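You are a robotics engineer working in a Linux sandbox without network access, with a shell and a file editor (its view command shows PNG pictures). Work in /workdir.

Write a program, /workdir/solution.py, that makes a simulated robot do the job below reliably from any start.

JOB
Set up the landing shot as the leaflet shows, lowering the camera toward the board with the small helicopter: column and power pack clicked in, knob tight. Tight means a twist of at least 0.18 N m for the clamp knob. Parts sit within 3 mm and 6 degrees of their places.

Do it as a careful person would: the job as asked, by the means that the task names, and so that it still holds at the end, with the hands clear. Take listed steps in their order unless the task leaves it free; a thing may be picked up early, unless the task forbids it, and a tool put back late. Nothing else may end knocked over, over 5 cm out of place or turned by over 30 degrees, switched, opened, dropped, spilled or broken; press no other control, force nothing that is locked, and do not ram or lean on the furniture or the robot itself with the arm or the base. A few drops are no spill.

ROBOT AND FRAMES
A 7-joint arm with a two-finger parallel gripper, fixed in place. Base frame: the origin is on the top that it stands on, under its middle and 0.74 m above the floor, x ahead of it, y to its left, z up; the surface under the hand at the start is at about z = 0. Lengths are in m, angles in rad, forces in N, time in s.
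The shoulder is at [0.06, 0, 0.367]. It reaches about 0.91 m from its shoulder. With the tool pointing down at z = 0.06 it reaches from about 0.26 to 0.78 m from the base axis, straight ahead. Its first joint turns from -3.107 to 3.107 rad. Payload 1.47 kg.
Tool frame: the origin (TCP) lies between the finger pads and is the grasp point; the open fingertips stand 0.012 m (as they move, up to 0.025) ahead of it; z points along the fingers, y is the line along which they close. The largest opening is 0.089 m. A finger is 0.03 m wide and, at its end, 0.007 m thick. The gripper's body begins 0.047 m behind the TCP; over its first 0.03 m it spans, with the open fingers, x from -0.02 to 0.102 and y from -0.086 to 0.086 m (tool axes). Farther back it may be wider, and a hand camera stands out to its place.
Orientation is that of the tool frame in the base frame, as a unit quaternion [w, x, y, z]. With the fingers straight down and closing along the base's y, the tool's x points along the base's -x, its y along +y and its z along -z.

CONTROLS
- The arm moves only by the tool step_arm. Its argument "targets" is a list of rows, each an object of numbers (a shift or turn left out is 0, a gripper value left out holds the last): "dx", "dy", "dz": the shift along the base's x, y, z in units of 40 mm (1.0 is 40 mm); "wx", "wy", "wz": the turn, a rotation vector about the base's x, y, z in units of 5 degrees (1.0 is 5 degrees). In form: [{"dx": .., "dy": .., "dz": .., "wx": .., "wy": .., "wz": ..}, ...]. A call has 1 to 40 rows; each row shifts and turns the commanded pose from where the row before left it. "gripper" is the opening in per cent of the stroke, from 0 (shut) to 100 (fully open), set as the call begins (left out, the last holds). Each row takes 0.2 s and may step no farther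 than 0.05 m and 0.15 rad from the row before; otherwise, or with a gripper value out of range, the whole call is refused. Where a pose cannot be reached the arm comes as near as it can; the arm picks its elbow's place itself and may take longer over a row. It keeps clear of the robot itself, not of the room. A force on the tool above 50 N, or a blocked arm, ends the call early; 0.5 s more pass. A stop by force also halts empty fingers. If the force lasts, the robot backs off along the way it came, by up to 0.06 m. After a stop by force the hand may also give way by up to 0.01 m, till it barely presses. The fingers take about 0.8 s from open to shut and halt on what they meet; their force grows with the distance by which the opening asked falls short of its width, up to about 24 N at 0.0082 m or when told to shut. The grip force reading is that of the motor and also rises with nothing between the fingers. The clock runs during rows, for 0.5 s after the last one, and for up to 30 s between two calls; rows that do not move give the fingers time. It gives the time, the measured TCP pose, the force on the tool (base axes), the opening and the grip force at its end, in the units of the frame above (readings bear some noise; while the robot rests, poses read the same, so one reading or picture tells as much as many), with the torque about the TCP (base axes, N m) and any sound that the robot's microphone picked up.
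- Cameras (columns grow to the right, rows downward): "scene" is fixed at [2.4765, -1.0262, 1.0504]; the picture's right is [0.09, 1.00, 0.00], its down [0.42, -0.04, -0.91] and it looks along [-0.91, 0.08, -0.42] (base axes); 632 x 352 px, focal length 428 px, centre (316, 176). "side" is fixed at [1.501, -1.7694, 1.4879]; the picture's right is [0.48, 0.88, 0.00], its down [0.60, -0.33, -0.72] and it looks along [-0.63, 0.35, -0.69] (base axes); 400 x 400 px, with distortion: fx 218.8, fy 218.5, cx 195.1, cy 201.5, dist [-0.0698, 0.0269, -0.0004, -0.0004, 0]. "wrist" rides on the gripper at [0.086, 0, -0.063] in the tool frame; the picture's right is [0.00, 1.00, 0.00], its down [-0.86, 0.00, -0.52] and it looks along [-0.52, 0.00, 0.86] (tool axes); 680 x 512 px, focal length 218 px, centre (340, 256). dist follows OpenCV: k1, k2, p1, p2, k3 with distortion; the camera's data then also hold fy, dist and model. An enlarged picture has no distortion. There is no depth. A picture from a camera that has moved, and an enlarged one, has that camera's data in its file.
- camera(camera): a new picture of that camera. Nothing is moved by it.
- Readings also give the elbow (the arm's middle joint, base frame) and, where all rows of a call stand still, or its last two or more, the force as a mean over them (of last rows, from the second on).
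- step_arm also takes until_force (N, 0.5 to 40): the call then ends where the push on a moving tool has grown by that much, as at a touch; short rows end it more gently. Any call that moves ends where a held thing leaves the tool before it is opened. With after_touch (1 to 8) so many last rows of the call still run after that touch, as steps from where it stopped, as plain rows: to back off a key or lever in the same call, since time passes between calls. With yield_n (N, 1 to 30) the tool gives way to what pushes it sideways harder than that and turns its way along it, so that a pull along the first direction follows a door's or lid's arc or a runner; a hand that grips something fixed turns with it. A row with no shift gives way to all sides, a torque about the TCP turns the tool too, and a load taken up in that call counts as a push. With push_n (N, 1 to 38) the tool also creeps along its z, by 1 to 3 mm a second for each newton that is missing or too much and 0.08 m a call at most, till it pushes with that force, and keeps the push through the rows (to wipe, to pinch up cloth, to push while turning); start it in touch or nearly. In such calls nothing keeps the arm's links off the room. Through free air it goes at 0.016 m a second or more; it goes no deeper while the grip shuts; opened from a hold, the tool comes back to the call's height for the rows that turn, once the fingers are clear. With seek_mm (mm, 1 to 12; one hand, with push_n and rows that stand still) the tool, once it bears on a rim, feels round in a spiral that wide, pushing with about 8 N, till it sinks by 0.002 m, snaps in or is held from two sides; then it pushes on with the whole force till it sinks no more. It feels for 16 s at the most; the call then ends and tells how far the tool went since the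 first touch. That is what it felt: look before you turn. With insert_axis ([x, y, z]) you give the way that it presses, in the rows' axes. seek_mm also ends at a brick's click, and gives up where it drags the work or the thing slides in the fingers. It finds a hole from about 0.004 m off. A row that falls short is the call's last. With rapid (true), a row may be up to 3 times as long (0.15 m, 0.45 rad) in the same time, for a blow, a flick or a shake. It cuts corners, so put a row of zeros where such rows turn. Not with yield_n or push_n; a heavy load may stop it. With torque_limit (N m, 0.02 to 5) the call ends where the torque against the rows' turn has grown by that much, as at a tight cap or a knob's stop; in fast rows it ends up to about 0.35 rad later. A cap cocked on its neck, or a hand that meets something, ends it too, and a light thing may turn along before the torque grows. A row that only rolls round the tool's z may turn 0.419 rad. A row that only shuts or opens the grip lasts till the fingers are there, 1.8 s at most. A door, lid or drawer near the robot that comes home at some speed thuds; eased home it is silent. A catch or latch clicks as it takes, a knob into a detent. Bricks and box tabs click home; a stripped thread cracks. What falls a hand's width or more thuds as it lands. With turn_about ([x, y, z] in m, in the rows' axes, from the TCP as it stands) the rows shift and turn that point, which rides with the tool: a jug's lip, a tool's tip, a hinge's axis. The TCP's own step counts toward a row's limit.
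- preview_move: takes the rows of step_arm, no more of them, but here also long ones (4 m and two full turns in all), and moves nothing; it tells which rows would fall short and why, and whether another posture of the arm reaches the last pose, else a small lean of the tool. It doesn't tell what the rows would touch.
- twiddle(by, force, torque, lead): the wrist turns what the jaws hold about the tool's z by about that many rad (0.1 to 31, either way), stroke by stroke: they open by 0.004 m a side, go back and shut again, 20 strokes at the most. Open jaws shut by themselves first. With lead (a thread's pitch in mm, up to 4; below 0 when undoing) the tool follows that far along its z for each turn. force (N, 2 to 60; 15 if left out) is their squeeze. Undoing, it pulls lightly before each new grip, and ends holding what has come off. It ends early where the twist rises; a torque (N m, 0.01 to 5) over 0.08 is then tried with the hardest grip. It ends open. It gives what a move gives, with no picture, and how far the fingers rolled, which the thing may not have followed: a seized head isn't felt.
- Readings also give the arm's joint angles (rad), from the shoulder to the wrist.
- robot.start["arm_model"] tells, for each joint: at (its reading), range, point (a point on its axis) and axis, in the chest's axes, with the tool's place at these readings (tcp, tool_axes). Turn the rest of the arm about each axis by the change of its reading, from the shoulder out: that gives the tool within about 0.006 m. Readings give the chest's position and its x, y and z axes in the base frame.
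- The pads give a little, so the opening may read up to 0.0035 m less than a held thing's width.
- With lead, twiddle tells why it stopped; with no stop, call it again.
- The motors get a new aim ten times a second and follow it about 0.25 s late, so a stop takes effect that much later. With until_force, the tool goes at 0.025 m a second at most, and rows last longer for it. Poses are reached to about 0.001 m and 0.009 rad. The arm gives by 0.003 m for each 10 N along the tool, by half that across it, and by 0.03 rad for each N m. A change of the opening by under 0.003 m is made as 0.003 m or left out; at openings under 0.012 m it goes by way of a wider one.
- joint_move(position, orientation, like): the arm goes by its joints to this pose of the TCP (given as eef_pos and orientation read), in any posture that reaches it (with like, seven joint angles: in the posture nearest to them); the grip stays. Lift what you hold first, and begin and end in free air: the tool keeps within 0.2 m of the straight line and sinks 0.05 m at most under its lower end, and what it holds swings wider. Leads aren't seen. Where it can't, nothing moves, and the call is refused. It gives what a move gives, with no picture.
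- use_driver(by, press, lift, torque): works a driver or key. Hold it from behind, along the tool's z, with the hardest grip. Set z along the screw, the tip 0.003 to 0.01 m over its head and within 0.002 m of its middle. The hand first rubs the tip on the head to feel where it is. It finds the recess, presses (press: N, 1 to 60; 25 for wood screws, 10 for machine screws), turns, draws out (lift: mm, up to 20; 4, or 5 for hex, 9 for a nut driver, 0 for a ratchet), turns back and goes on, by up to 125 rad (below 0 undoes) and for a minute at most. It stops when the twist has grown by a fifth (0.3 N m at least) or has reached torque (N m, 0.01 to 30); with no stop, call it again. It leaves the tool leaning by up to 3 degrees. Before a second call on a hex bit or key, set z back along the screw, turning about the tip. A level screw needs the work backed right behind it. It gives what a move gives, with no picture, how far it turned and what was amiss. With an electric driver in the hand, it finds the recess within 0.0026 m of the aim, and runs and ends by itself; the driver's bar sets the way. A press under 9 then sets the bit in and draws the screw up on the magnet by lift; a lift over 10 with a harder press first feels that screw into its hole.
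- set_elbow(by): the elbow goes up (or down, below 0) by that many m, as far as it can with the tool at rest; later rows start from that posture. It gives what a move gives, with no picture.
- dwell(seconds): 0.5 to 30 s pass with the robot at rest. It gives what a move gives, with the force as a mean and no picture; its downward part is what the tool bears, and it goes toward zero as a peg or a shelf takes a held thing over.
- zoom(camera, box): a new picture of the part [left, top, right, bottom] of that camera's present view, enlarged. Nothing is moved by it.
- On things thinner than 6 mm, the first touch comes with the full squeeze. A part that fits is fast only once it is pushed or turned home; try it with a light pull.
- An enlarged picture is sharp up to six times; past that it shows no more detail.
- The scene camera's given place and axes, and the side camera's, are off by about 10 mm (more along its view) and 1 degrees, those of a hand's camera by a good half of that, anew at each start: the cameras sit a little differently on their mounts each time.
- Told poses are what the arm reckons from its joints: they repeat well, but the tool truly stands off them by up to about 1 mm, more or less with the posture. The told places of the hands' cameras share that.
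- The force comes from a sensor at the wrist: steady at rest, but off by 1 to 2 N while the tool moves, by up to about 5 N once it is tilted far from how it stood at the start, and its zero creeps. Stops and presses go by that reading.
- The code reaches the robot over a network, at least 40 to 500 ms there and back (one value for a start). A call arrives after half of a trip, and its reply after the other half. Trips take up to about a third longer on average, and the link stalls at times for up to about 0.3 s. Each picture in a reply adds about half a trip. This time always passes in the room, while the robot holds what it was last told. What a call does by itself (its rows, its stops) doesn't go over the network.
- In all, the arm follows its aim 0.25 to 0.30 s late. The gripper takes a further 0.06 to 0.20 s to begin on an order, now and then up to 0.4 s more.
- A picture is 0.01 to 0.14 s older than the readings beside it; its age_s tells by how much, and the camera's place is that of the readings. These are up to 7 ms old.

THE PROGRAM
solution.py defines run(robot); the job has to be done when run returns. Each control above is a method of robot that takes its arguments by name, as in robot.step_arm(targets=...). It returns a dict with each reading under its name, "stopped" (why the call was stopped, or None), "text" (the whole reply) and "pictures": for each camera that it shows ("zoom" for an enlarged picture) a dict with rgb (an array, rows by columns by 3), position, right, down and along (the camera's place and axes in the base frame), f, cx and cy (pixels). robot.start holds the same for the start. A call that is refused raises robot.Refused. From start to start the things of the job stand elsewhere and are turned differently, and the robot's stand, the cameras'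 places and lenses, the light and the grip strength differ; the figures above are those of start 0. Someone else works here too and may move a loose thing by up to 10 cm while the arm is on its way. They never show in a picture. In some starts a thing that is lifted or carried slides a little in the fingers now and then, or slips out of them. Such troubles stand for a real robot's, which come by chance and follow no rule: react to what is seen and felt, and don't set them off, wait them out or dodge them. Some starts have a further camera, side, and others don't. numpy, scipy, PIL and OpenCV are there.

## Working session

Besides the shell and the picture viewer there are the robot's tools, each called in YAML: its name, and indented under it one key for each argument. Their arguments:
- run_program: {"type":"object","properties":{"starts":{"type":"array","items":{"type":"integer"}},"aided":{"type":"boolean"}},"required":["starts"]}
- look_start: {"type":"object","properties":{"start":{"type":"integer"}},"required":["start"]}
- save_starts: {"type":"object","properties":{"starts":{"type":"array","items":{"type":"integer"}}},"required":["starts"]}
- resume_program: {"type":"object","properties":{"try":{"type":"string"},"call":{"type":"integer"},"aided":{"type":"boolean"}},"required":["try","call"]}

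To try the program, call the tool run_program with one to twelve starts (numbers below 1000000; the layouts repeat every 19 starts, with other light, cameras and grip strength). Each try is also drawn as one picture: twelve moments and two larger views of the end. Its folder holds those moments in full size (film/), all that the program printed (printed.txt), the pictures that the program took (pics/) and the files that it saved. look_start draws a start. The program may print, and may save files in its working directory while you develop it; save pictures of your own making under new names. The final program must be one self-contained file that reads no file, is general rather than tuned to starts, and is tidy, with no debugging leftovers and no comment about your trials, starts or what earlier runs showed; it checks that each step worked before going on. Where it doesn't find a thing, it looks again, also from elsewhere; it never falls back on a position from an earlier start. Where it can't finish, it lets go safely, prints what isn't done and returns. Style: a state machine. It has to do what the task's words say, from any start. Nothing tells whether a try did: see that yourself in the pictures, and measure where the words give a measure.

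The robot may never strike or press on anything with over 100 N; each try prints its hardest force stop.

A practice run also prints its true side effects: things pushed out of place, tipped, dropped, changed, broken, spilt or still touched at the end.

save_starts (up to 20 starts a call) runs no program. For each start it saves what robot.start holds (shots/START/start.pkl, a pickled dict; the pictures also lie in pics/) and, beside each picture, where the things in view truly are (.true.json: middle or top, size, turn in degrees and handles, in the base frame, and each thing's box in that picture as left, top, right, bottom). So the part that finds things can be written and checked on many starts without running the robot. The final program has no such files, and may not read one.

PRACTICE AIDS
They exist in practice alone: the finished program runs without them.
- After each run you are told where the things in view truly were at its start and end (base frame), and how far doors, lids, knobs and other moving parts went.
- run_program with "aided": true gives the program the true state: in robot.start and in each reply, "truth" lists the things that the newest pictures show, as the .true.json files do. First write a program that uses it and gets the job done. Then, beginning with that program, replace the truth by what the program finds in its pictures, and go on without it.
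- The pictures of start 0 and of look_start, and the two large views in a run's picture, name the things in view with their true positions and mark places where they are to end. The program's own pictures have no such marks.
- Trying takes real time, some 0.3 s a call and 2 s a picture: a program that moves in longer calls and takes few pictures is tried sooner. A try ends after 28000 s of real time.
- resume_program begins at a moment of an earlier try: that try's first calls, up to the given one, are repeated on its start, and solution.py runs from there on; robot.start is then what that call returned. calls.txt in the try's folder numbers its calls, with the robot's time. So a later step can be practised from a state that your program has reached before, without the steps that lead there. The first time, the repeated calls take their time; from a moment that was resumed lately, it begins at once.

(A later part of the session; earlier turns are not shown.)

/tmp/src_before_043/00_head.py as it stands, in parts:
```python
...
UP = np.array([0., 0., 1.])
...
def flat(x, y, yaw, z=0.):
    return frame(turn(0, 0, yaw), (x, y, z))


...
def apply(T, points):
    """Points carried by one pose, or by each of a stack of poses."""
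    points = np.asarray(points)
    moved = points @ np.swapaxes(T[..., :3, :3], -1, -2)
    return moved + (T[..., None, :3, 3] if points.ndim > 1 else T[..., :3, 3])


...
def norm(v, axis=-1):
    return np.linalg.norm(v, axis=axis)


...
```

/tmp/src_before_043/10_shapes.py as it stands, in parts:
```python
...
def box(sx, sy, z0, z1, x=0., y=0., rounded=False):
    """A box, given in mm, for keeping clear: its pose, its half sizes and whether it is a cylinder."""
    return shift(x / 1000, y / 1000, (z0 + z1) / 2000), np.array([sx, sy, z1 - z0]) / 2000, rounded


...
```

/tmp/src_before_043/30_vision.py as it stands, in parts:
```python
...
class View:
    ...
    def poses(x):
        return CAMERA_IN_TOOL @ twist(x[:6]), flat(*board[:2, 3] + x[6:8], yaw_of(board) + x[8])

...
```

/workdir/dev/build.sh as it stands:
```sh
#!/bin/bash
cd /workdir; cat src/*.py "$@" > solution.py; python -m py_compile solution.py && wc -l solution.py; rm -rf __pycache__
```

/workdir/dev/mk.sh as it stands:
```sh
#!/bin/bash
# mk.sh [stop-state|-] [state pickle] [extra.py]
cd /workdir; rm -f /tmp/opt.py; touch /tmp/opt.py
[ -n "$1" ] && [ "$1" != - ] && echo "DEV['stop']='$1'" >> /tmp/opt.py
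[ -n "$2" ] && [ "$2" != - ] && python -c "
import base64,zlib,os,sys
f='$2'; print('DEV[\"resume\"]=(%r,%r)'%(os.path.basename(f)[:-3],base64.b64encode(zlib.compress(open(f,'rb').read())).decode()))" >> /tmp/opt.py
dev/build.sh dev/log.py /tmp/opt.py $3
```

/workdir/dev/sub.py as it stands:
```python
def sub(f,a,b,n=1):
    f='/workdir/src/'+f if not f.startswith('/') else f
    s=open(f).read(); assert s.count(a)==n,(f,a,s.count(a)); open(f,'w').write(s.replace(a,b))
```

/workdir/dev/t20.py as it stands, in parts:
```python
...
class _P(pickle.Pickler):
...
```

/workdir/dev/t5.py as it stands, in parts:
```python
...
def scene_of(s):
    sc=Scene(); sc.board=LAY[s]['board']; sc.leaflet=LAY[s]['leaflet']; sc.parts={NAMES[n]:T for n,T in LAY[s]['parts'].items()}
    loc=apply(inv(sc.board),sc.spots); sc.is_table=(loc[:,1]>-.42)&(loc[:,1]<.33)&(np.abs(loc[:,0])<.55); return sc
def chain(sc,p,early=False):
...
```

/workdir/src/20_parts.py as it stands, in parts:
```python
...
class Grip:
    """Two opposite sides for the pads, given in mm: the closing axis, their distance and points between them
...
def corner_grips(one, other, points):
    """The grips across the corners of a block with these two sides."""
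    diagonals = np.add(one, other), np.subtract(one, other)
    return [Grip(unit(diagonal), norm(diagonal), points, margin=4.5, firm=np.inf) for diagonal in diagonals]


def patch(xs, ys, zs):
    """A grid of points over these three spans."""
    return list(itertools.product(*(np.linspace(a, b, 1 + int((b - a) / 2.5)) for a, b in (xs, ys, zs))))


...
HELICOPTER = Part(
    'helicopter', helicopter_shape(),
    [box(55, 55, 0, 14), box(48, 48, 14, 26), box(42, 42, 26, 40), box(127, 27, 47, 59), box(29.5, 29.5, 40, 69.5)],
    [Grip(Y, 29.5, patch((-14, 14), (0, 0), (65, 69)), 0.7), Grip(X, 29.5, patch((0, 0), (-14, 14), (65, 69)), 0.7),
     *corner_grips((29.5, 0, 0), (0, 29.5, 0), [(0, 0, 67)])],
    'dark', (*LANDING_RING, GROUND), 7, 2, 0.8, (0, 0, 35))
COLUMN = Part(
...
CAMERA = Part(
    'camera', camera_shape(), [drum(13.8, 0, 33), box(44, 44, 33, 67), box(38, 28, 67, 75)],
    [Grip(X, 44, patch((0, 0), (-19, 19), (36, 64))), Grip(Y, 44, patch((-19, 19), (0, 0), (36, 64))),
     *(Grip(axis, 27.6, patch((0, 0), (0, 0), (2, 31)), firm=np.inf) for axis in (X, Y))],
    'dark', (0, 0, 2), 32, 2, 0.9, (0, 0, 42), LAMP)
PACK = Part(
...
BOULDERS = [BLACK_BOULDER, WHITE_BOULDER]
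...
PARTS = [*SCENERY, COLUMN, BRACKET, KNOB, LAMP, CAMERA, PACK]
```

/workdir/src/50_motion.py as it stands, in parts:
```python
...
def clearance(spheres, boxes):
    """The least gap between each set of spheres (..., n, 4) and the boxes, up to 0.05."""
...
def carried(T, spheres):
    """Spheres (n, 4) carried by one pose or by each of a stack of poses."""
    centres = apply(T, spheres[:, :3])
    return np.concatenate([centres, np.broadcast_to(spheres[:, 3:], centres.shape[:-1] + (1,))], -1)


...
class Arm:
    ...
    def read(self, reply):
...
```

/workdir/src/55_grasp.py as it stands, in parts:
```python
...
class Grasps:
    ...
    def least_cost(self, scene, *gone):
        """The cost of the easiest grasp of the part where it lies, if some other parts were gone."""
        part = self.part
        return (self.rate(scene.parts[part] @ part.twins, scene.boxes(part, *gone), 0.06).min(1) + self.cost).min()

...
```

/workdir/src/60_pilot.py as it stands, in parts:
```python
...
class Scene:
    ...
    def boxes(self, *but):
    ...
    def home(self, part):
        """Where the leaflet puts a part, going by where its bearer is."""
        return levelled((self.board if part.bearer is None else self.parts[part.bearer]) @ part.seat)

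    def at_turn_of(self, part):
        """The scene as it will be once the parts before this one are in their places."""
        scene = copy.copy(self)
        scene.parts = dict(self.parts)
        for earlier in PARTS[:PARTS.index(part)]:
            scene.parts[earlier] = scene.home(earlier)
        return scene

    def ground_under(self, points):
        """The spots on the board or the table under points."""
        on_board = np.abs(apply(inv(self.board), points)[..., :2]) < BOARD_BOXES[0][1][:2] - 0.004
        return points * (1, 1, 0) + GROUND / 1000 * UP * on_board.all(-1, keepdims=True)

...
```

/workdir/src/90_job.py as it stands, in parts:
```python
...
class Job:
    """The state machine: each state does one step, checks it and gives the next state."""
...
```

View /workdir/runs/052_start205/pics/242_zoom.png

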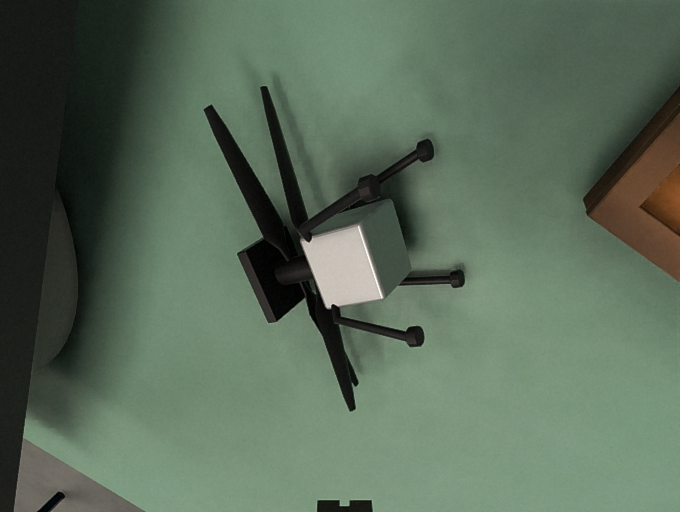

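```bash
cd /workdir && cat dev/t20.py; head -30 dev/t21.py dev/t22.py dev/t23.py; nproc
```

```text
exec(open('/workdir/dev/t5.py').read())
def synth(seed):
    rng=np.random.default_rng(seed); s=seed%19; sc=scene_of(s); old=sc.parts; sc.parts={}
    d=flat(*rng.normal(size=2)*.02,0); sc.board=d@sc.board; sc.leaflet=d@sc.leaflet
    for p,T in old.items():
        for k in range(3000):
            mid=apply(T,p.shape.middle)*(1,1,0); to=mid+np.r_[rng.normal(size=2)*(.045+k*1e-4),0]
            U=shift(*to)@flat(0,0,rng.uniform(0,7))@shift(*-mid)@T
            sp=carried(U,p.spheres-(0,0,0,.002)); f=sp.copy(); f[:,2]=.08; g=sp.copy(); g[:,2]=.01; loc=apply(inv(sc.board),to)
            if (.155<norm(to) and norm(apply(U,p.shape.middle)-(.06,0,.367))<.903 and clearance(f,STAND_BOXES)>-.005 and clearance(sp,placed(sc.leaflet,LEAFLET_BOXES))>.018 and clearance(g,placed(sc.board,BOARD_BOXES))>.012 and -.36<loc[1]<.27
                and clearance(g,[b for o,V in sc.parts.items() for b in placed(V,o.boxes)]+[(shift(9,9,9),np.ones(3),False)])>.025 and clearance(sp,[b for o,V in sc.parts.items() for b in placed(V,o.boxes)])>.025): break
        sc.parts[p]=U
    return sc
class _P(pickle.Pickler):
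    def persistent_id(s,o): return o.name if isinstance(o,Part) else None
def play(sc):
    out=''; [g.used.clear() for g in GR.values()]; fails=[]
    for n,p in enumerate(PARTS):
        if p in sc.parts:
            later=[l for l in PARTS[n+1:] if l in sc.parts]
            if np.isinf(GR[p].least_cost(sc)):
                for l in later:
                    if np.isfinite(GR[p].least_cost(sc,l)): out+=' AWAY '+l.name[:3]+chain(sc,l,True)+'|'; break
            elif p is COLUMN:
                for l in later:
                    if GR[l].least_cost(sc.at_turn_of(l))>GR[l].least_cost(sc)+1: out+=' EARLY '+l.name[:3]+chain(sc,l,True)+'|'
            T=sc.parts[p]; snap=copy.copy(sc); snap.parts=dict(sc.parts); c=chain(sc,p); out+=' '+p.name[:3]+c+'|'
            if 'FAIL' in c or 'LOOP' in c: m=apply(T,p.shape.middle); out+='(r%.2f %s)'%(norm(m[:2]),m[:2].round(2)); fails.append((p.name,vars(snap)))
        sc.parts[p]=sc.home(p)
    return out,fails
if sys.argv[0].endswith('t20.py'):
  for seed in range(*map(int,sys.argv[1:])):
    t=time.time(); out,fails=play(synth(seed)); print('%3d'%seed,out,round(time.time()-t),flush=True)
    for n,v in fails: _P(open('/tmp/fail_%d_%s.pk'%(seed,n.replace(' ','-')),'wb')).dump(v)
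==> dev/t21.py <==
exec(open('/workdir/dev/t5.py').read())
sc0=scene_of(0)
for p in [PARTS[int(a)] for a in sys.argv[1:]]:
    T=sc0.parts[p]; mid=apply(T,p.shape.middle)*(1,1,0); out=''
    for r in (.79,.81,.825,.84):
        ok=''
        for yaw in np.arange(8)*(np.pi/4 if p.folds==1 or p in (PACK,COLUMN) else np.pi/8)+.2:
            sc=sc0.at_turn_of(p); sc.parts={k:v for k,v in sc.parts.items() if PARTS.index(k)<PARTS.index(p)}; sc.parts[p]=flat(.06+r*np.cos(-.1),r*np.sin(-.1),yaw)@shift(*-mid)@T; GR[p].used.clear()
            try: i,tw,st=GR[p].plan(sc); ok+='*' if st is not None else '.'
            except Trouble: ok+='X' if np.isfinite(GR[p].least_cost(sc)) else '#'
            if p.folds==ROUND: break
        out+=' %.3f:%s'%(r,ok)
    print(p.name,out,flush=True)

==> dev/t22.py <==
exec(open('/workdir/dev/t5.py').read())
sc0=scene_of(0); p=BRACKET
mode=int(sys.argv[1])
p.grips+=[Grip(turn(0, 0, yaw)[:, 0], 54, patch((0, 0), (-105, -105), (1, 17)), 0.5, firm=np.inf, cost=1.2) for yaw in [(-1,1),(-1.1,1.1)][mode]]
GR[p]=Grasps(p,pl); print(len(GR[p].poses))
T=levelled(sc0.parts[p]); T=flat(0,0,-yaw_of(T))@T; mid=apply(T,p.shape.middle)*(1,1,0)
for r in (.81,.825,.84):
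    ok=''
    for yaw in np.radians(np.arange(-30,31,5)):
        sc=sc0.at_turn_of(p); sc.parts={k:v for k,v in sc.parts.items() if PARTS.index(k)<PARTS.index(p)}; sc.parts[p]=flat(.06+r*np.cos(-.1),r*np.sin(-.1),yaw-.1)@shift(*-mid)@T; GR[p].used.clear()
        try: i,tw,st=GR[p].plan(sc); ok+='*' if st is not None else '.'
        except Trouble: ok+='X' if np.isfinite(GR[p].least_cost(sc)) else '#'
    print(r,ok,flush=True)

==> dev/t23.py <==
exec(open('/workdir/dev/t20.py').read())
W,H=640,560; ims=[]
def plot(sc,name):
    im=np.full((H,W,3),235,np.uint8); B=sc.board
    P=lambda p:(int(300+500*p[0]),int(230-500*p[1])); loc=lambda T:inv(B)@T
    cv2.polylines(im,[np.array([P(p) for p in BOARD.v[:4]])],True,(200,120,30),2)
    cv2.polylines(im,[cv2.convexHull(np.array([P(p) for p in apply(loc(sc.leaflet),LEAFLET.v)]))],True,(100,100,100),1)
    cv2.polylines(im,[np.array([P(p) for p in apply(inv(B),STAND.v[:4])])],True,(0,0,0),1)
    o=apply(inv(B),np.array([.06,0,0])); cv2.circle(im,P(o),30,(0,0,0),1); cv2.circle(im,P(o),int(500*.8),(150,150,150),1)
    for p,T in sc.parts.items():
        c={'dark':(30,30,30),'pale':(170,170,190),'blue':(0,0,255),'red':(255,0,0),'yellow':(220,200,0)}[p.colour]
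        for pc in p.shape.pieces: cv2.fillConvexPoly(im,cv2.convexHull(np.array([P(q) for q in apply(loc(T),p.shape.v[pc])])),c)
    return label(im,name)
for f in sorted(glob.glob('/tmp/fail_*.pk')):
    sc=Scene(); vars(sc).update(ldstate(f)); p=next(p for p in PARTS if p.name==f[:-3].split('_')[2].replace('-',' ')); G=GR[p]; G.used.clear()
    s2=copy.copy(sc); s2.leaflet=shift(5,5,0); s3=Scene(); s3.parts={p:sc.parts[p]}
    print(f,'r %.3f'%norm(apply(sc.parts[p],p.shape.middle)[:2]-(.06,0)),'cost',G.least_cost(sc),'no leaflet',G.least_cost(s2),'no parts',G.least_cost(sc,*PARTS),'bare',G.least_cost(s3),chain(copy.deepcopy(sc) if 0 else sc,p) if 0 else '',flush=True)
    ims.append(plot(sc,f[10:]))
grid(ims,4,.6)
2
```

```bash
cd /workdir && cat dev/t5.py; python - <<'E'
exec(open('dev/lib.py').read())
for p in PARTS:
    print(p.name,len(p.stances),len(p.rests),[np.round(s[2,:3],2).tolist() for s in p.rests][:9])
E
```

```text
exec(open('/workdir/dev/lib.py').read())
LAY=pickle.load(open('/workdir/dev/layouts2.pkl','rb'))
pl=Planner(start_of(0)); GR={p:Grasps(p,pl) for p in PARTS}
lean=lambda T:round(np.degrees(np.arccos(np.clip(-T[2,2],-1,1))))
def scene_of(s):
    sc=Scene(); sc.board=LAY[s]['board']; sc.leaflet=LAY[s]['leaflet']; sc.parts={NAMES[n]:T for n,T in LAY[s]['parts'].items()}
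    loc=apply(inv(sc.board),sc.spots); sc.is_table=(loc[:,1]>-.42)&(loc[:,1]<.33)&(np.abs(loc[:,0])<.55); return sc
def chain(sc,p,early=False):
    out=''
    for k in range(6):
        here=sc.parts[p]
        try: i,tw,stage=GR[p].plan(sc,early)
        except Trouble: return out+' FAIL'
        G=GR[p].poses[i]
        out+=' %d>%d'%(lean(here@tw@G),lean((sc.home(p) if stage is None else stage)@G))
        if p in BOULDERS: out+='w%d'%(1000*GR[p].widths[i])
        if stage is None: return out
        sc.parts[p]=stage; out+='*'
        if early: return out+str(stage[:2,3].round(2))
    return out+' LOOP'
if sys.argv[0].endswith('t5.py'):
  for s in [int(a) for a in sys.argv[1:]] or range(19):
    [g.used.clear() for g in GR.values()]; sc=scene_of(s); out='%2d'%s; t=time.time()
    for n,p in enumerate(PARTS):
        if p is COLUMN:
            for l in PARTS[4:]:
                if l in sc.parts and GR[l].least_cost(sc.at_turn_of(l))>GR[l].least_cost(sc)+1: out+=' EARLY '+l.name[:3]+chain(sc,l,True)+'|'
        if p in sc.parts: out+=' '+p.name[:3]+chain(sc,p)+'|'
        sc.parts[p]=sc.home(p)
    print(out,round(time.time()-t),flush=True)
black boulder 6 27 [[0.0, 0.0, 1.0], [0.27, 0.25, -0.93], [-0.17, -0.96, 0.23], [-0.63, 0.77, 0.13], [0.52, 0.78, 0.36], [0.62, -0.78, -0.01], [0.15, 0.99, 0.03], [-0.33, 0.82, -0.47], [0.65, 0.53, 0.54]]
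white boulder 7 22 [[0.0, 0.0, 1.0], [-0.94, -0.09, -0.32], [0.66, 0.56, -0.5], [-0.04, -0.95, -0.31], [-0.17, -0.29, -0.94], [-0.16, 0.96, -0.2], [0.14, -0.84, 0.53], [0.08, 0.8, 0.59], [-0.61, -0.57, 0.55]]
helicopter 4 5 [[0.0, 0.0, 1.0], [0.0, 0.98, -0.19], [-0.0, 0.0, -1.0], [-0.81, 0.0, 0.58], [0.38, 0.36, -0.85]]
column 3 3 [[0.0, 0.0, 1.0], [-1.0, 0.0, -0.07], [-0.0, 0.0, -1.0]]
bracket 5 6 [[0.0, 0.0, 1.0], [-0.0, 0.0, -1.0], [-0.99, -0.11, 0.0], [0.99, -0.11, 0.0], [-0.0, -1.0, 0.0], [0.1, 1.0, -0.0]]
knob 3 3 [[0.0, 0.0, 1.0], [-0.0, 0.0, -1.0], [-0.77, 0.63, 0.0]]
lamp 3 4 [[0.0, 0.0, 1.0], [-0.0, 0.0, -1.0], [0.09, 0.96, 0.28], [-0.77, 0.63, 0.0]]
camera 4 8 [[0.0, 0.0, 1.0], [-0.0, 0.0, -1.0], [-1.0, 0.0, 0.0], [0.0, 1.0, 0.0], [0.64, -0.64, 0.41], [0.64, 0.64, 0.41], [-0.71, 0.71, 0.0], [-0.71, -0.71, 0.0]]
power pack 4 6 [[0.0, 0.0, 1.0], [0.0, 1.0, 0.0], [-0.0, 0.0, -1.0], [1.0, 0.0, 0.0], [-0.71, 0.0, 0.71], [0.0, 0.71, 0.71]]
```

```bash
cd /workdir && cat > dev/t24.py <<'E'
# dropped parts in any resting pose: can the planner get them home?
exec(open('/workdir/dev/t20.py').read())
def dropped(s,p,k,seed):
    rng=np.random.default_rng([s,PARTS.index(p),k,seed]); sc=scene_of(s)
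    if p not in sc.parts: return None
    mid=apply(sc.parts[p],p.shape.middle)*(1,1,0); sc=sc.at_turn_of(p); home=sc.home(p)[:3,3]*(1,1,0)
    share=rng.uniform(0,1) if rng.uniform()<.4 else 0
    for _ in range(500):
        to=mid+share*(home-mid)+np.r_[rng.normal(size=2)*.04,0]; g=sc.ground_under(to)
        U=flat(*to[:2],rng.uniform(0,7),g[2]+.0015*(g[2]>0))@p.stances[k]; sp=carried(U,p.spheres-(0,0,0,.002))
        if clearance(sp,[b for b in sc.boxes(p) if not(g[2]>0 and b[1][0]==.14 and b[1][1]==.115 or g[2]>0 and b[1][0]==.163)])>.002 and norm(to)<.93:
            sc.parts[p]=U; return sc
def rescue(sc,p):
    GR[p].used.clear(); out=''
    if np.isinf(GR[p].least_cost(sc)):
        for l in PARTS[PARTS.index(p)+1:]:
            if l in sc.parts and np.isfinite(GR[p].least_cost(sc,l)): out+=' AWAY '+l.name[:3]+chain(sc,l,True)+'|'; break
    return out+chain(sc,p)
if sys.argv[0].endswith('t24.py'):
  for p in [PARTS[int(a)] for a in sys.argv[1].split(',')]:
    for k in range(min(len(p.stances),4)):
        t=time.time(); n=0; bad=[]
        for s in range(19):
            sc=dropped(s,p,k,int(sys.argv[2]))
            if sc is None: continue
            T=sc.parts[p]; m=apply(T,p.shape.middle); snap=copy.copy(sc); snap.parts=dict(sc.parts); n+=1; c=rescue(sc,p)
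            if 'FAIL' in c or 'LOOP' in c:
                bad.append('%d(r%.2f%s%s)'%(s,norm(m[:2]),' board' if sc.ground_under(m)[2]>0 else '',c.replace(' FAIL',''))); _P(open('/tmp/fail_%d.%d_%s.pk'%(s,k,p.name.replace(' ','-')),'wb')).dump(vars(snap))
        print(p.name,k,'%d/%d'%(len(bad),n),' '.join(bad),'[%d s]'%(time.time()-t),flush=True)
E
rm -f /tmp/fail_*; (OMP_NUM_THREADS=1 timeout 570 python dev/t24.py 2,3,4,5 0 > /tmp/a.txt 2>&1 &) ; OMP_NUM_THREADS=1 timeout 570 python dev/t24.py 6,7,8,0,1 0 > /tmp/b.txt 2>&1; cat /tmp/a.txt /tmp/b.txt
```

```text
helicopter 0 0/19  [11 s]
helicopter 1 7/19 1(r0.73) 3(r0.32) 9(r0.74) 10(r0.34) 13(r0.45 board) 15(r0.29) 16(r0.80) [18 s]
helicopter 2 19/19 0(r0.48) 1(r0.76) 2(r0.43 board) 3(r0.27) 4(r0.51 board) 5(r0.34) 6(r0.48 board) 7(r0.48) 8(r0.52 board) 9(r0.77) 10(r0.31) 11(r0.62 board) 12(r0.65) 13(r0.26) 14(r0.34) 15(r0.32) 16(r0.82) 17(r0.31) 18(r0.22) [4 s]
helicopter 3 0/19  [9 s]
column 0 0/19  [16 s]
column 1 1/19 2(r0.54 board) [29 s]
column 2 0/19  [61 s]
bracket 0 2/19 1(r0.55 board) 2(r0.88) [36 s]
bracket 1 1/19 5(r0.88) [75 s]
bracket 2 0/19  [58 s]
bracket 3 0/19  [63 s]
knob 0 2/19 3(r0.48 board) 6(r0.59) [37 s]
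knob 1 1/19 7(r0.66) [94 s]
lamp 0 0/19  [93 s]
lamp 1 1/19 12(r0.43 board) [126 s]
lamp 2 0/19  [60 s]
camera 0 0/19  [23 s]
camera 1 0/19  [63 s]
camera 2 4/19 6(r0.83) 8(r0.85) 10(r0.92) 18(r0.82) [27 s]
camera 3 1/19 7(r0.83) [27 s]
power pack 0 3/19 3(r0.50 board) 13(r0.50 board) 18(r0.52) [24 s]
power pack 1 2/19 4(r0.55 board) 18(r0.45 board) [40 s]
```

```bash
cd /workdir && mkdir -p /tmp/keep && mv /tmp/fail_*.2_helicopter.pk /tmp/keep/; sleep 5; OMP_NUM_THREADS=1 timeout 570 python dev/t23.py
```

```text
/tmp/fail_1.0_bracket.pk r 0.513 cost inf no leaflet inf no parts 1.5791217072369723 bare 0.022066758052879096 
/tmp/fail_1.1_helicopter.pk r 0.709 cost inf no leaflet inf no parts inf bare inf 
/tmp/fail_10.1_helicopter.pk r 0.313 cost inf no leaflet inf no parts inf bare inf 
/tmp/fail_10.2_camera.pk r 0.861 cost inf no leaflet inf no parts inf bare inf 
/tmp/fail_12.1_lamp.pk r 0.373 cost inf no leaflet inf no parts 0.3850069068609996 bare 0.08267775736394817 
/tmp/fail_13.0_power-pack.pk r 0.460 cost inf no leaflet inf no parts 0.5573453788785384 bare 0.02389473371436745 
/tmp/fail_13.1_helicopter.pk r 0.406 cost inf no leaflet inf no parts inf bare 0.7039624142003236 
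/tmp/fail_15.1_helicopter.pk r 0.248 cost inf no leaflet inf no parts inf bare inf 
/tmp/fail_16.1_helicopter.pk r 0.741 cost inf no leaflet inf no parts inf bare inf 
/tmp/fail_18.0_power-pack.pk r 0.480 cost inf no leaflet 0.47350835122974577 no parts 0.18890617326012943 bare 0.1885592123887021 
/tmp/fail_18.1_power-pack.pk r 0.395 cost inf no leaflet inf no parts 0.7266094470641595 bare 0.08707964505514501 
/tmp/fail_18.2_camera.pk r 0.764 cost 1.9634367494639875 no leaflet 1.9634367494639875 no parts 1.9634367494639875 bare 1.9634367494639875 
/tmp/fail_2.0_bracket.pk r 0.824 cost inf no leaflet 2.403423877292138 no parts inf bare 2.3678670895619485 
/tmp/fail_2.1_column.pk r 0.487 cost inf no leaflet inf no parts 2.3398262918384094 bare 0.772053891873464 
/tmp/fail_2.2_knob.pk r 0.502 cost inf no leaflet inf no parts 0.35077873046115987 bare 0.03971660737832973 
/tmp/fail_3.0_knob.pk r 0.429 cost inf no leaflet inf no parts 0.6697789860455111 bare 7.990880026937224e-06 
/tmp/fail_3.0_power-pack.pk r 0.445 cost inf no leaflet inf no parts 0.7482445509029001 bare 0.02389532548656377 
/tmp/fail_3.1_helicopter.pk r 0.279 cost inf no leaflet inf no parts inf bare inf 
/tmp/fail_4.1_power-pack.pk r 0.499 cost inf no leaflet inf no parts 0.7086818860859516 bare 4.5641295538247645e-06 
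/tmp/fail_5.1_bracket.pk r 0.823 cost inf no leaflet 4.422062692291931 no parts inf bare 3.663456417942984 
/tmp/fail_6.0_knob.pk r 0.539 cost inf no leaflet 0.6485294600548446 no parts 0.36379110234270967 bare 0.2554237750755035 
/tmp/fail_6.2_camera.pk r 0.777 cost inf no leaflet inf no parts inf bare inf 
/tmp/fail_7.1_knob.pk r 0.612 cost inf no leaflet 0.906081750782828 no parts 0.8254110779140624 bare 0.25542367832693 
/tmp/fail_7.3_camera.pk r 0.772 cost inf no leaflet inf no parts inf bare inf 
/tmp/fail_8.2_camera.pk r 0.795 cost inf no leaflet inf no parts inf bare inf 
/tmp/fail_9.1_helicopter.pk r 0.686 cost inf no leaflet inf no parts inf bare inf 
```

View /workdir/pics/m.png

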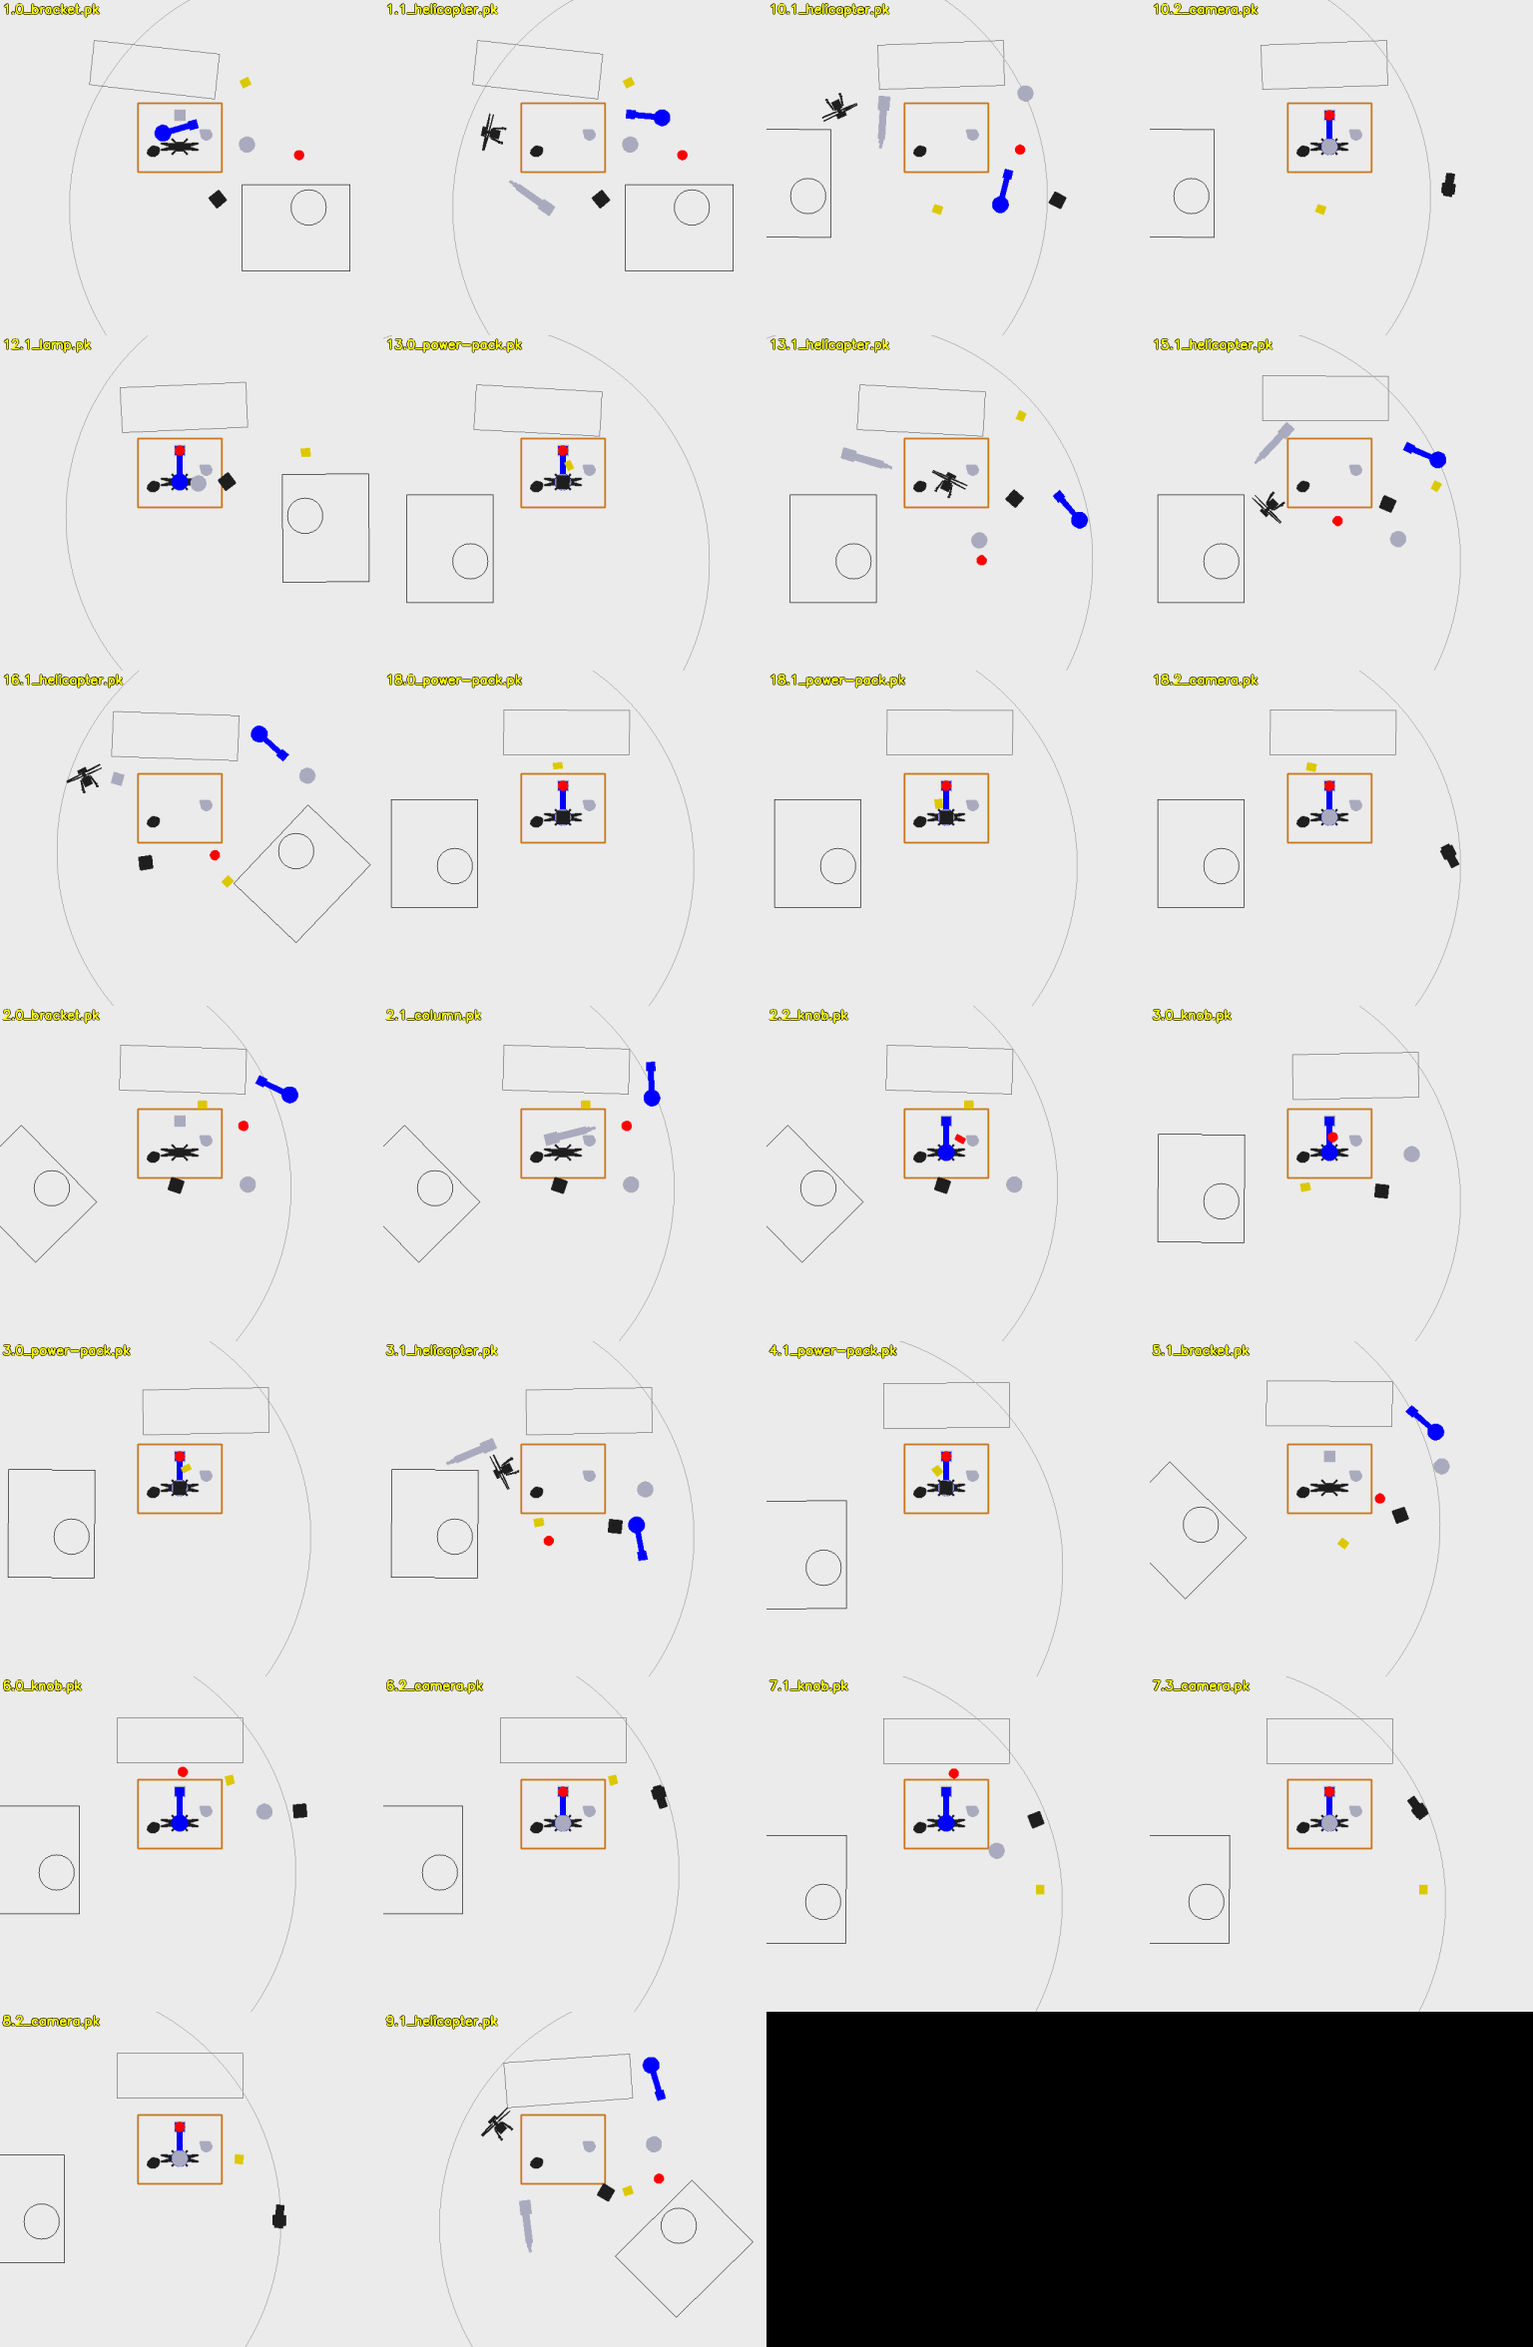

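```bash
cd /workdir && cp -r src /tmp/src_cand1 && python - <<'E'
exec(open('dev/sub.py').read())
sub('20_parts.py',"""    [box(55, 55, 0, 14), box(48, 48, 14, 26), box(42, 42, 26, 40), box(127, 27, 47, 59), box(29.5, 29.5, 40, 69.5)],
""","""    [box(27.4, 27.4, 15, 26), box(42, 42, 26, 40), box(127, 27, 47, 59), box(29.5, 29.5, 40, 69.5),
     *(box(10, 10, 0, 26, x, y) for x, y in itertools.product((-22.6, 22.6), repeat=2))],
""")
sub('20_parts.py',"""     *corner_grips((29.5, 0, 0), (0, 29.5, 0), [(0, 0, 67)])],
""","""     *corner_grips((29.5, 0, 0), (0, 29.5, 0), [(0, 0, 67)]),
     Grip(UP, 54.5, patch((-12, 12), (-12, 12), (42, 42)), firm=np.inf),
     Grip(X, 27.4, patch((0, 0), (-12, 12), (15, 26)), firm=np.inf),
     Grip(Y, 27.4, patch((-12, 12), (0, 0), (15, 26)), firm=np.inf)],
""")
sub('20_parts.py',"""     *(Grip(axis, 27.6, patch((0, 0), (0, 0), (2, 31)), firm=np.inf) for axis in (X, Y))],
""","""     *(Grip(axis, 27.6, patch((0, 0), (0, 0), (2, 31)), firm=np.inf) for axis in (X, Y)),
     Grip(UP, 75, patch((-9, 9), (-9, 9), (37.5, 37.5)), 0.9, firm=np.inf)],
""")
E
cat > dev/t25.py <<'E'
exec(open('/workdir/dev/t24.py').read())
for p in (HELICOPTER,CAMERA):
    G=GR[p]; print(p.name,len(G.poses))
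    for w in np.unique(G.widths):
        s=G.widths==w
        print('  w',w,s.sum(),sorted({tuple(np.round(T[:3,2],2)+0.) for T in G.poses[s]}).__repr__().replace('np.float64','')[:700])
E
OMP_NUM_THREADS=1 python dev/t25.py; rm /tmp/fail_*; (OMP_NUM_THREADS=1 timeout 400 python dev/t24.py 2 0 > /tmp/a.txt 2>&1 &) ; OMP_NUM_THREADS=1 timeout 400 python dev/t24.py 7 0 > /tmp/b.txt 2>&1; cat /tmp/a.txt /tmp/b.txt
```

```text
helicopter 369
  w 0.027399999999999997 4 [((0.0), (0.0), (1.0))]
  w 0.0295 269 [((-0.97), (0.0), (-0.26)), ((-0.87), (0.0), (-0.5)), ((-0.71), (0.0), (-0.71)), ((-0.5), (0.0), (-0.87)), ((-0.26), (0.0), (-0.97)), ((0.0), (-1.0), (0.0)), ((0.0), (0.0), (-1.0)), ((0.0), (1.0), (0.0)), ((0.26), (0.0), (-0.97)), ((0.5), (0.0), (-0.87)), ((0.71), (0.0), (-0.71)), ((0.87), (0.0), (-0.5)), ((0.97), (0.0), (-0.26))]
  w 0.04171930009000631 54 [((-0.71), (-0.71), (0.0)), ((-0.71), (0.71), (0.0)), ((-0.68), (-0.68), (-0.26)), ((-0.68), (0.68), (-0.26)), ((-0.61), (-0.61), (-0.5)), ((-0.61), (0.61), (-0.5)), ((-0.5), (-0.5), (-0.71)), ((-0.5), (0.5), (-0.71)), ((-0.35), (-0.35), (-0.87)), ((-0.35), (0.35), (-0.87)), ((-0.18), (-0.18), (-0.97)), ((-0.18), (0.18), (-0.97)), ((0.0), (0.0), (-1.0)), ((0.18), (-0.18), (-0.97)), ((0.18), (0.18), (-0.97)), ((0.35), (-0.35), (-0.87)), ((0.35), (0.35), (-0.87)), ((0.5), (-0.5), (-0.71)), ((0.5), (0.5), (-0.71)), ((0.61), (-0.61), (-0.5)), ((0.61), (0.61), (-0.5)), ((0.68), (-0.68), (-0.26)), ((0.68), (0.68), (-0.26)), ((0.71), (-0.71), (0.0)), ((0.71), (0.71), (0.0))]
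  w 0.0545 42 [((0.0), (-1.0), (0.0)), ((0.0), (1.0), (0.0))]
camera 2514
  w 0.027600000000000003 660 [((-1.0), (0.0), (0.0)), ((-0.97), (0.0), (-0.26)), ((-0.97), (0.0), (0.26)), ((-0.87), (0.0), (-0.5)), ((-0.87), (0.0), (0.5)), ((-0.71), (0.0), (-0.71)), ((-0.71), (0.0), (0.71)), ((-0.5), (0.0), (0.87)), ((-0.26), (0.0), (0.97)), ((0.0), (-1.0), (0.0)), ((0.0), (-0.97), (-0.26)), ((0.0), (-0.97), (0.26)), ((0.0), (-0.87), (-0.5)), ((0.0), (-0.87), (0.5)), ((0.0), (-0.71), (-0.71)), ((0.0), (-0.71), (0.71)), ((0.0), (-0.5), (0.87)), ((0.0), (-0.26), (0.97)), ((0.0), (0.0), (1.0)), ((0.0), (0.26), (0.97)), ((0.0), (0.5), (0.87)), ((0.0), (0.71), (-0.71)), ((0.0), (0.71), (0.71)), ((0.0), (0.87), (-0.5)), ((0.0), (0.87), (0.5)), ((0.0), (0.97), (-0.26)), ((0.0), (0.97), (0.26)), ((0.0), (1.0
  w 0.044 1642 [((-1.0), (0.0), (0.0)), ((-0.97), (0.0), (-0.26)), ((-0.97), (0.0), (0.26)), ((-0.87), (0.0), (-0.5)), ((-0.87), (0.0), (0.5)), ((-0.71), (0.0), (-0.71)), ((-0.71), (0.0), (0.71)), ((-0.5), (0.0), (-0.87)), ((-0.5), (0.0), (0.87)), ((-0.26), (0.0), (-0.97)), ((-0.26), (0.0), (0.97)), ((0.0), (-1.0), (0.0)), ((0.0), (-0.97), (-0.26)), ((0.0), (-0.97), (0.26)), ((0.0), (-0.87), (-0.5)), ((0.0), (-0.87), (0.5)), ((0.0), (-0.71), (-0.71)), ((0.0), (-0.71), (0.71)), ((0.0), (-0.5), (-0.87)), ((0.0), (-0.5), (0.87)), ((0.0), (-0.26), (-0.97)), ((0.0), (-0.26), (0.97)), ((0.0), (0.0), (-1.0)), ((0.0), (0.0), (1.0)), ((0.0), (0.26), (-0.97)), ((0.0), (0.26), (0.97)), ((0.0), (0.5), (-0.87)), ((0.0)
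  w 0.075 212 [((-1.0), (0.0), (0.0)), ((-0.97), (-0.26), (0.0)), ((-0.97), (0.26), (0.0)), ((-0.71), (-0.71), (0.0)), ((-0.71), (0.71), (0.0)), ((-0.5), (-0.87), (0.0)), ((-0.5), (0.87), (0.0)), ((-0.26), (-0.97), (0.0)), ((-0.26), (0.97), (0.0)), ((0.0), (-1.0), (0.0)), ((0.0), (1.0), (0.0)), ((0.26), (-0.97), (0.0)), ((0.26), (0.97), (0.0)), ((0.5), (-0.87), (0.0)), ((0.5), (0.87), (0.0)), ((0.71), (-0.71), (0.0)), ((0.71), (0.71), (0.0)), ((0.97), (-0.26), (0.0)), ((0.97), (0.26), (0.0)), ((1.0), (0.0), (0.0))]
helicopter 0 0/19  [11 s]
helicopter 1 4/19 1(r0.73) 3(r0.32) 9(r0.74) 16(r0.80) [25 s]
helicopter 2 3/19 1(r0.76) 16(r0.82) 18(r0.22) [55 s]
helicopter 3 0/19  [10 s]
camera 0 0/19  [25 s]
camera 1 0/19  [74 s]
camera 2 1/19 10(r0.92) [37 s]
camera 3 0/19  [36 s]
```

```bash
cd /workdir && cat dev/x_drop.py dev/x_flip.py; cat > dev/x_skip.py <<'E'

_next=Job.next_part
def _np(self):
    for p in BOULDERS:
        if p in self.scene.parts: self.scene.done.add(p)
    return _next(self)
Job.next_part=_np
E
dev/mk.sh approach_column - dev/x_skip.py
```

```text
RNG=np.random.default_rng(); COUNT=collections.Counter()
def _next(self): return next((p for p in BOULDERS[:1] if COUNT[p]<13),None)
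def choose(self):
    scene=self.scene; self.grasp=None
    self.spotter.examine(); self.part=part=_next(self)
    for p in BOULDERS:
        if p in scene.parts and COUNT[p]: log('  REST',p.name,COUNT[p],np.round(scene.parts[p][2,:3],3).tolist(),mm(apply(scene.parts[p],p.shape.middle)),DEV['truth'][p]['centre'],DEV['truth'][p]['tilt'])
    if part is None: raise Halt
    if part not in scene.parts: return self.survey
    g=self.grasps[part]; c=g.rate(scene.parts[part]@part.twins,scene.boxes(part),0.06)[:,0]+g.cost
    self.grasp=int(c.argmin()); self.stage=None; self.width=g.widths[self.grasp]
    if np.isinf(c.min()): COUNT[part]=99; log('  NO GRASP'); return self.choose
    return self.approach
def carry(self):
    pilot,part,scene,arm=self.pilot,self.part,self.scene,self.arm
    spot=max(scene.free_spots(part,scene.board[:3,3]),key=lambda s:norm(scene.spots[~scene.is_table]-s).min())
    tools=ATTITUDES[RNG.permutation(len(ATTITUDES))[:80]].copy(); tools=tools[tools[:,2,2]>-.7]; tools[:,:3,3]=spot
    tools=over(tools,pilot.load(),0,0.012); q,c=pilot.planner.postures(np.stack([over(tools,pilot.load(),0.04),tools],1),scene.boxes(),arm.q)
    k=(c+RNG.uniform(0,1,len(c))).argmin(); pilot.travel(over(tools[k],pilot.load(),0.04),q[k]); arm.go_to(tools[k])
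    scene.lost_at[part]=apply(arm.pose@pilot.in_hand,part.balance); pilot.held=None; arm.set_opening(0.08); pilot.rise(0.04); COUNT[part]+=1
    return self.survey
Job.next_part=_next; Job.choose=_wrap(choose); Job.carry=_wrap(carry)


_mk=markings; WRONG=[True]
def markings(part,T,views): return _mk(part,T,views)*(-1 if part is PACK and WRONG[0] else 1)
_ch=Job.choose
def choose(self):
    if WRONG[0] is True and PACK in self.scene.parts:
        WRONG[0]=1; self.scene.parts[PACK]=self.scene.parts[PACK]@shift(0,0,.013)@frame(turn(np.pi,0,0))@shift(0,0,-.013)
    return _ch(self)
Job.choose=choose
_st=Job.seat
def seat(self):
    if self.part is PACK: WRONG[0]=False
    return _st(self)
Job.seat=seat
2188 solution.py
```

resume_program:
  try: "052_start205"
  call: 116
  aided: true

```text
start 205: the program ran to its end; ended at 398 s after 97 calls; force stops 0; side effects: none; picture: runs/053_start205/film.png
truly, at the start (base frame, m): black boulder middle [0.315, 0.054, 0.015], turned 56.0 degrees; small helicopter middle [0.248, 0.178, 0.035], turned 132.0 degrees; camera bracket middle [0.742, 0.355, 0.009], turned 67.0 degrees; ring lamp middle [0.65, 0.074, 0.017], turned 88.0 degrees; descent camera middle [0.616, 0.191, 0.038], turned -113.0 degrees; column middle [0.231, 0.389, 0.015], turned -134.0 degrees; clamp knob middle [0.449, 0.135, 0.009], turned 109.0 degrees; power pack middle [0.778, 0.251, 0.01], turned -119.0 degrees
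truly, at the end (base frame, m): black boulder middle [0.333, 0.249, 0.033], turned 0.0 degrees; white boulder middle [0.508, 0.305, 0.033], turned 1.0 degrees; small helicopter middle [0.42, 0.265, 0.053], turned 0.0 degrees; camera bracket middle [0.742, 0.355, 0.009], turned 67.0 degrees; ring lamp middle [0.65, 0.074, 0.017], turned 88.0 degrees; descent camera middle [0.616, 0.191, 0.038], turned -113.0 degrees; column middle [0.231, 0.389, 0.015], turned -134.0 degrees; clamp knob middle [0.449, 0.135, 0.009], turned 109.0 degrees; power pack middle [0.778, 0.251, 0.01], turned -119.0 degrees; camera rig leaflet middle [0.407, 0.568, 0.133], turned 0.0 degrees
halted
end t 397.0 calls 97 cpu 64 troubles 0
```

```bash
cd /workdir && sed -n '/== choose/,$p' runs/053_start205/trace.txt | cut -c1-190 | head -120; ls runs/053_start205/*.pk
```

```text
== choose_ t 347.7 call 73 cpu 56
== approach_helicopter t 347.7 call 73 cpu 57
   #74 step_arm 1 [0 0 0] {'gripper': 57.995} -> [271.5 258.8 208.8] F [ 0.5 -1.   1.7] T [190.  60. -70.] w 51.7 
   #75 swing [221.  231.4 133.3] [0.89, 0.01, 0.34, 2.7, -0.63, 0.8, -0.54] off 0.32
  locate v055_approach_helicopter helicopter 1.12 err [-0.4  0.3  1.2] tilt 28/29
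== pick_helicopter t 362.9 call 77 cpu 57
   #78 step_arm 1 [-1.2  0.2 -1.7]  -> [219.9 231.6 132. ] F [-0.3 -0.1 -0.1] T [-40. -30. -10.] w 51.7 
  locate v056_pick_helicopter helicopter 1.12 err [-0.5  0.2  1.4] tilt 28/29
   #81 step_arm 1 [0.2 0.1 0.2]  -> [220.  231.6 132. ] F [-0.3 -0.1 -0.1] T [-30. -40.   0.] w 51.7 
   #82 step_arm 11 [ 17.3 -20.  -48.1] {'until_force': 5} -> [237.5 212.2  83.9] F [-0.1  0.3  0. ] T [-70.   0. -20.] w 51.7 
   #83 step_arm 1 [0 0 0] {'gripper': 0.0} -> [237.3 211.8  83.8] F [-0.1 -0.   0.2] T [-30.  10.   0.] w 29.6 
   #84 step_arm 7 [ 0.  0. 83.]  -> [237.5 212.5 167.8] F [-0.1  0.  -0.7] T [-50. -20. -10.] w 29.6 
== carry_helicopter t 375.3 call 84 cpu 58
  held v057_carry_helicopter sup [0.67] 0.67 2 change [ 0.1 -0.   0. ] [-0.1 -0.2  0. ] err [-0.2 -0.1  1.3] 
   #86 swing [420.6 264.2 166.4] [0.62, 0.19, 0.01, 2.33, 0.01, 0.62, 0.62] off 0.02
== align_helicopter t 378.5 call 86 cpu 58
  held v058_align_helicopter sup [0.69] 0.69 2 change [ 0.1 -0.  -0.2] [ 0.  -0.1  0. ] err [-0.5 -0.6  0.1] -179.8
  seat v058_align_helicopter sup 0.8 change [-0.4 -0.4 -0.4] -0.1
   #88 step_arm 7 [ -0.4  -0.3 -54.2] {'until_force': 10} -> [419.4 264.4 113. ] F [ 0.  -0.4  0.2] T [40.  0. 10.] w 29.6 
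  held v059_align_helicopter sup [0.69] 0.69 2 change [ 0.1  0.  -0. ] [ 0. -0. -0.] err [-0.7 -0.3  0.7] -179.7
  seat v059_align_helicopter sup 0.85 change [-0.3  0.4  0. ] 0.0
   #90 step_arm 1 [0.2 0.6 0.4] {'until_force': 10} -> [419.3 264.3 113.1] F [ 0.4 -0.1 -0.1] T [ 0. 50. 10.] w 29.6 
== seat_helicopter t 383.9 call 90 cpu 58
   #91 step_arm 10 [  0.   0. -20.] {'until_force': 3} -> [420.  265.5  98.7] F [ 0.1 -0.7  0.7] T [ 30.  90. -10.] w 29.6 stopped in row 10: touch
  left 0.6
== release_helicopter t 386.7 call 91 cpu 58
   #92 step_arm 1 [0 0 0] {'gripper': 59.797} -> [420.  265.5  98.7] F [ 0.2 -0.4  0.3] T [50. 10.  0.] w 53.6 
   #93 step_arm 7 [ 0.1 -0.5 55. ]  -> [419.6 264.6 153.8] F [ 0.  -0.6  0.6] T [ 80. -10. -10.] w 53.6 
== check_helicopter t 390.4 call 93 cpu 58
   #94 swing [377.6 337.  159.4] [0.98, 0.59, -0.0, 1.74, -0.34, 1.34, 1.14] off 0.0
  seat v060_check_helicopter sup 0.83 change [-0.1  1.1 -0.2] -0.0
   #96 swing [493.6 222.7 158.7] [0.37, 0.72, 0.01, 1.52, 0.21, 1.48, -1.28] off 0.01
  seat v061_check_helicopter sup 0.8 change [ 1.   0.1 -0.3] -0.1
  placed helicopter 0.68 off [-0.1  0.5  0.5] [-0.1  0.2  0. ] err [-0.  -0.   0.2] 0.1 tilt 0
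== choose_helicopter t 397.0 call 97 cpu 59
== approach_column t 397.0 call 97 cpu 64
runs/053_start205/s000_find_board_.pk
runs/053_start205/s001_calibrate_.pk
runs/053_start205/s011_find_leaflet_.pk
runs/053_start205/s013_survey_.pk
runs/053_start205/s073_approach_helicopter.pk
runs/053_start205/s073_choose_.pk
runs/053_start205/s077_pick_helicopter.pk
runs/053_start205/s084_carry_helicopter.pk
runs/053_start205/s086_align_helicopter.pk
runs/053_start205/s090_seat_helicopter.pk
runs/053_start205/s091_release_helicopter.pk
runs/053_start205/s093_check_helicopter.pk
runs/053_start205/s097_approach_column.pk
runs/053_start205/s097_choose_helicopter.pk
```

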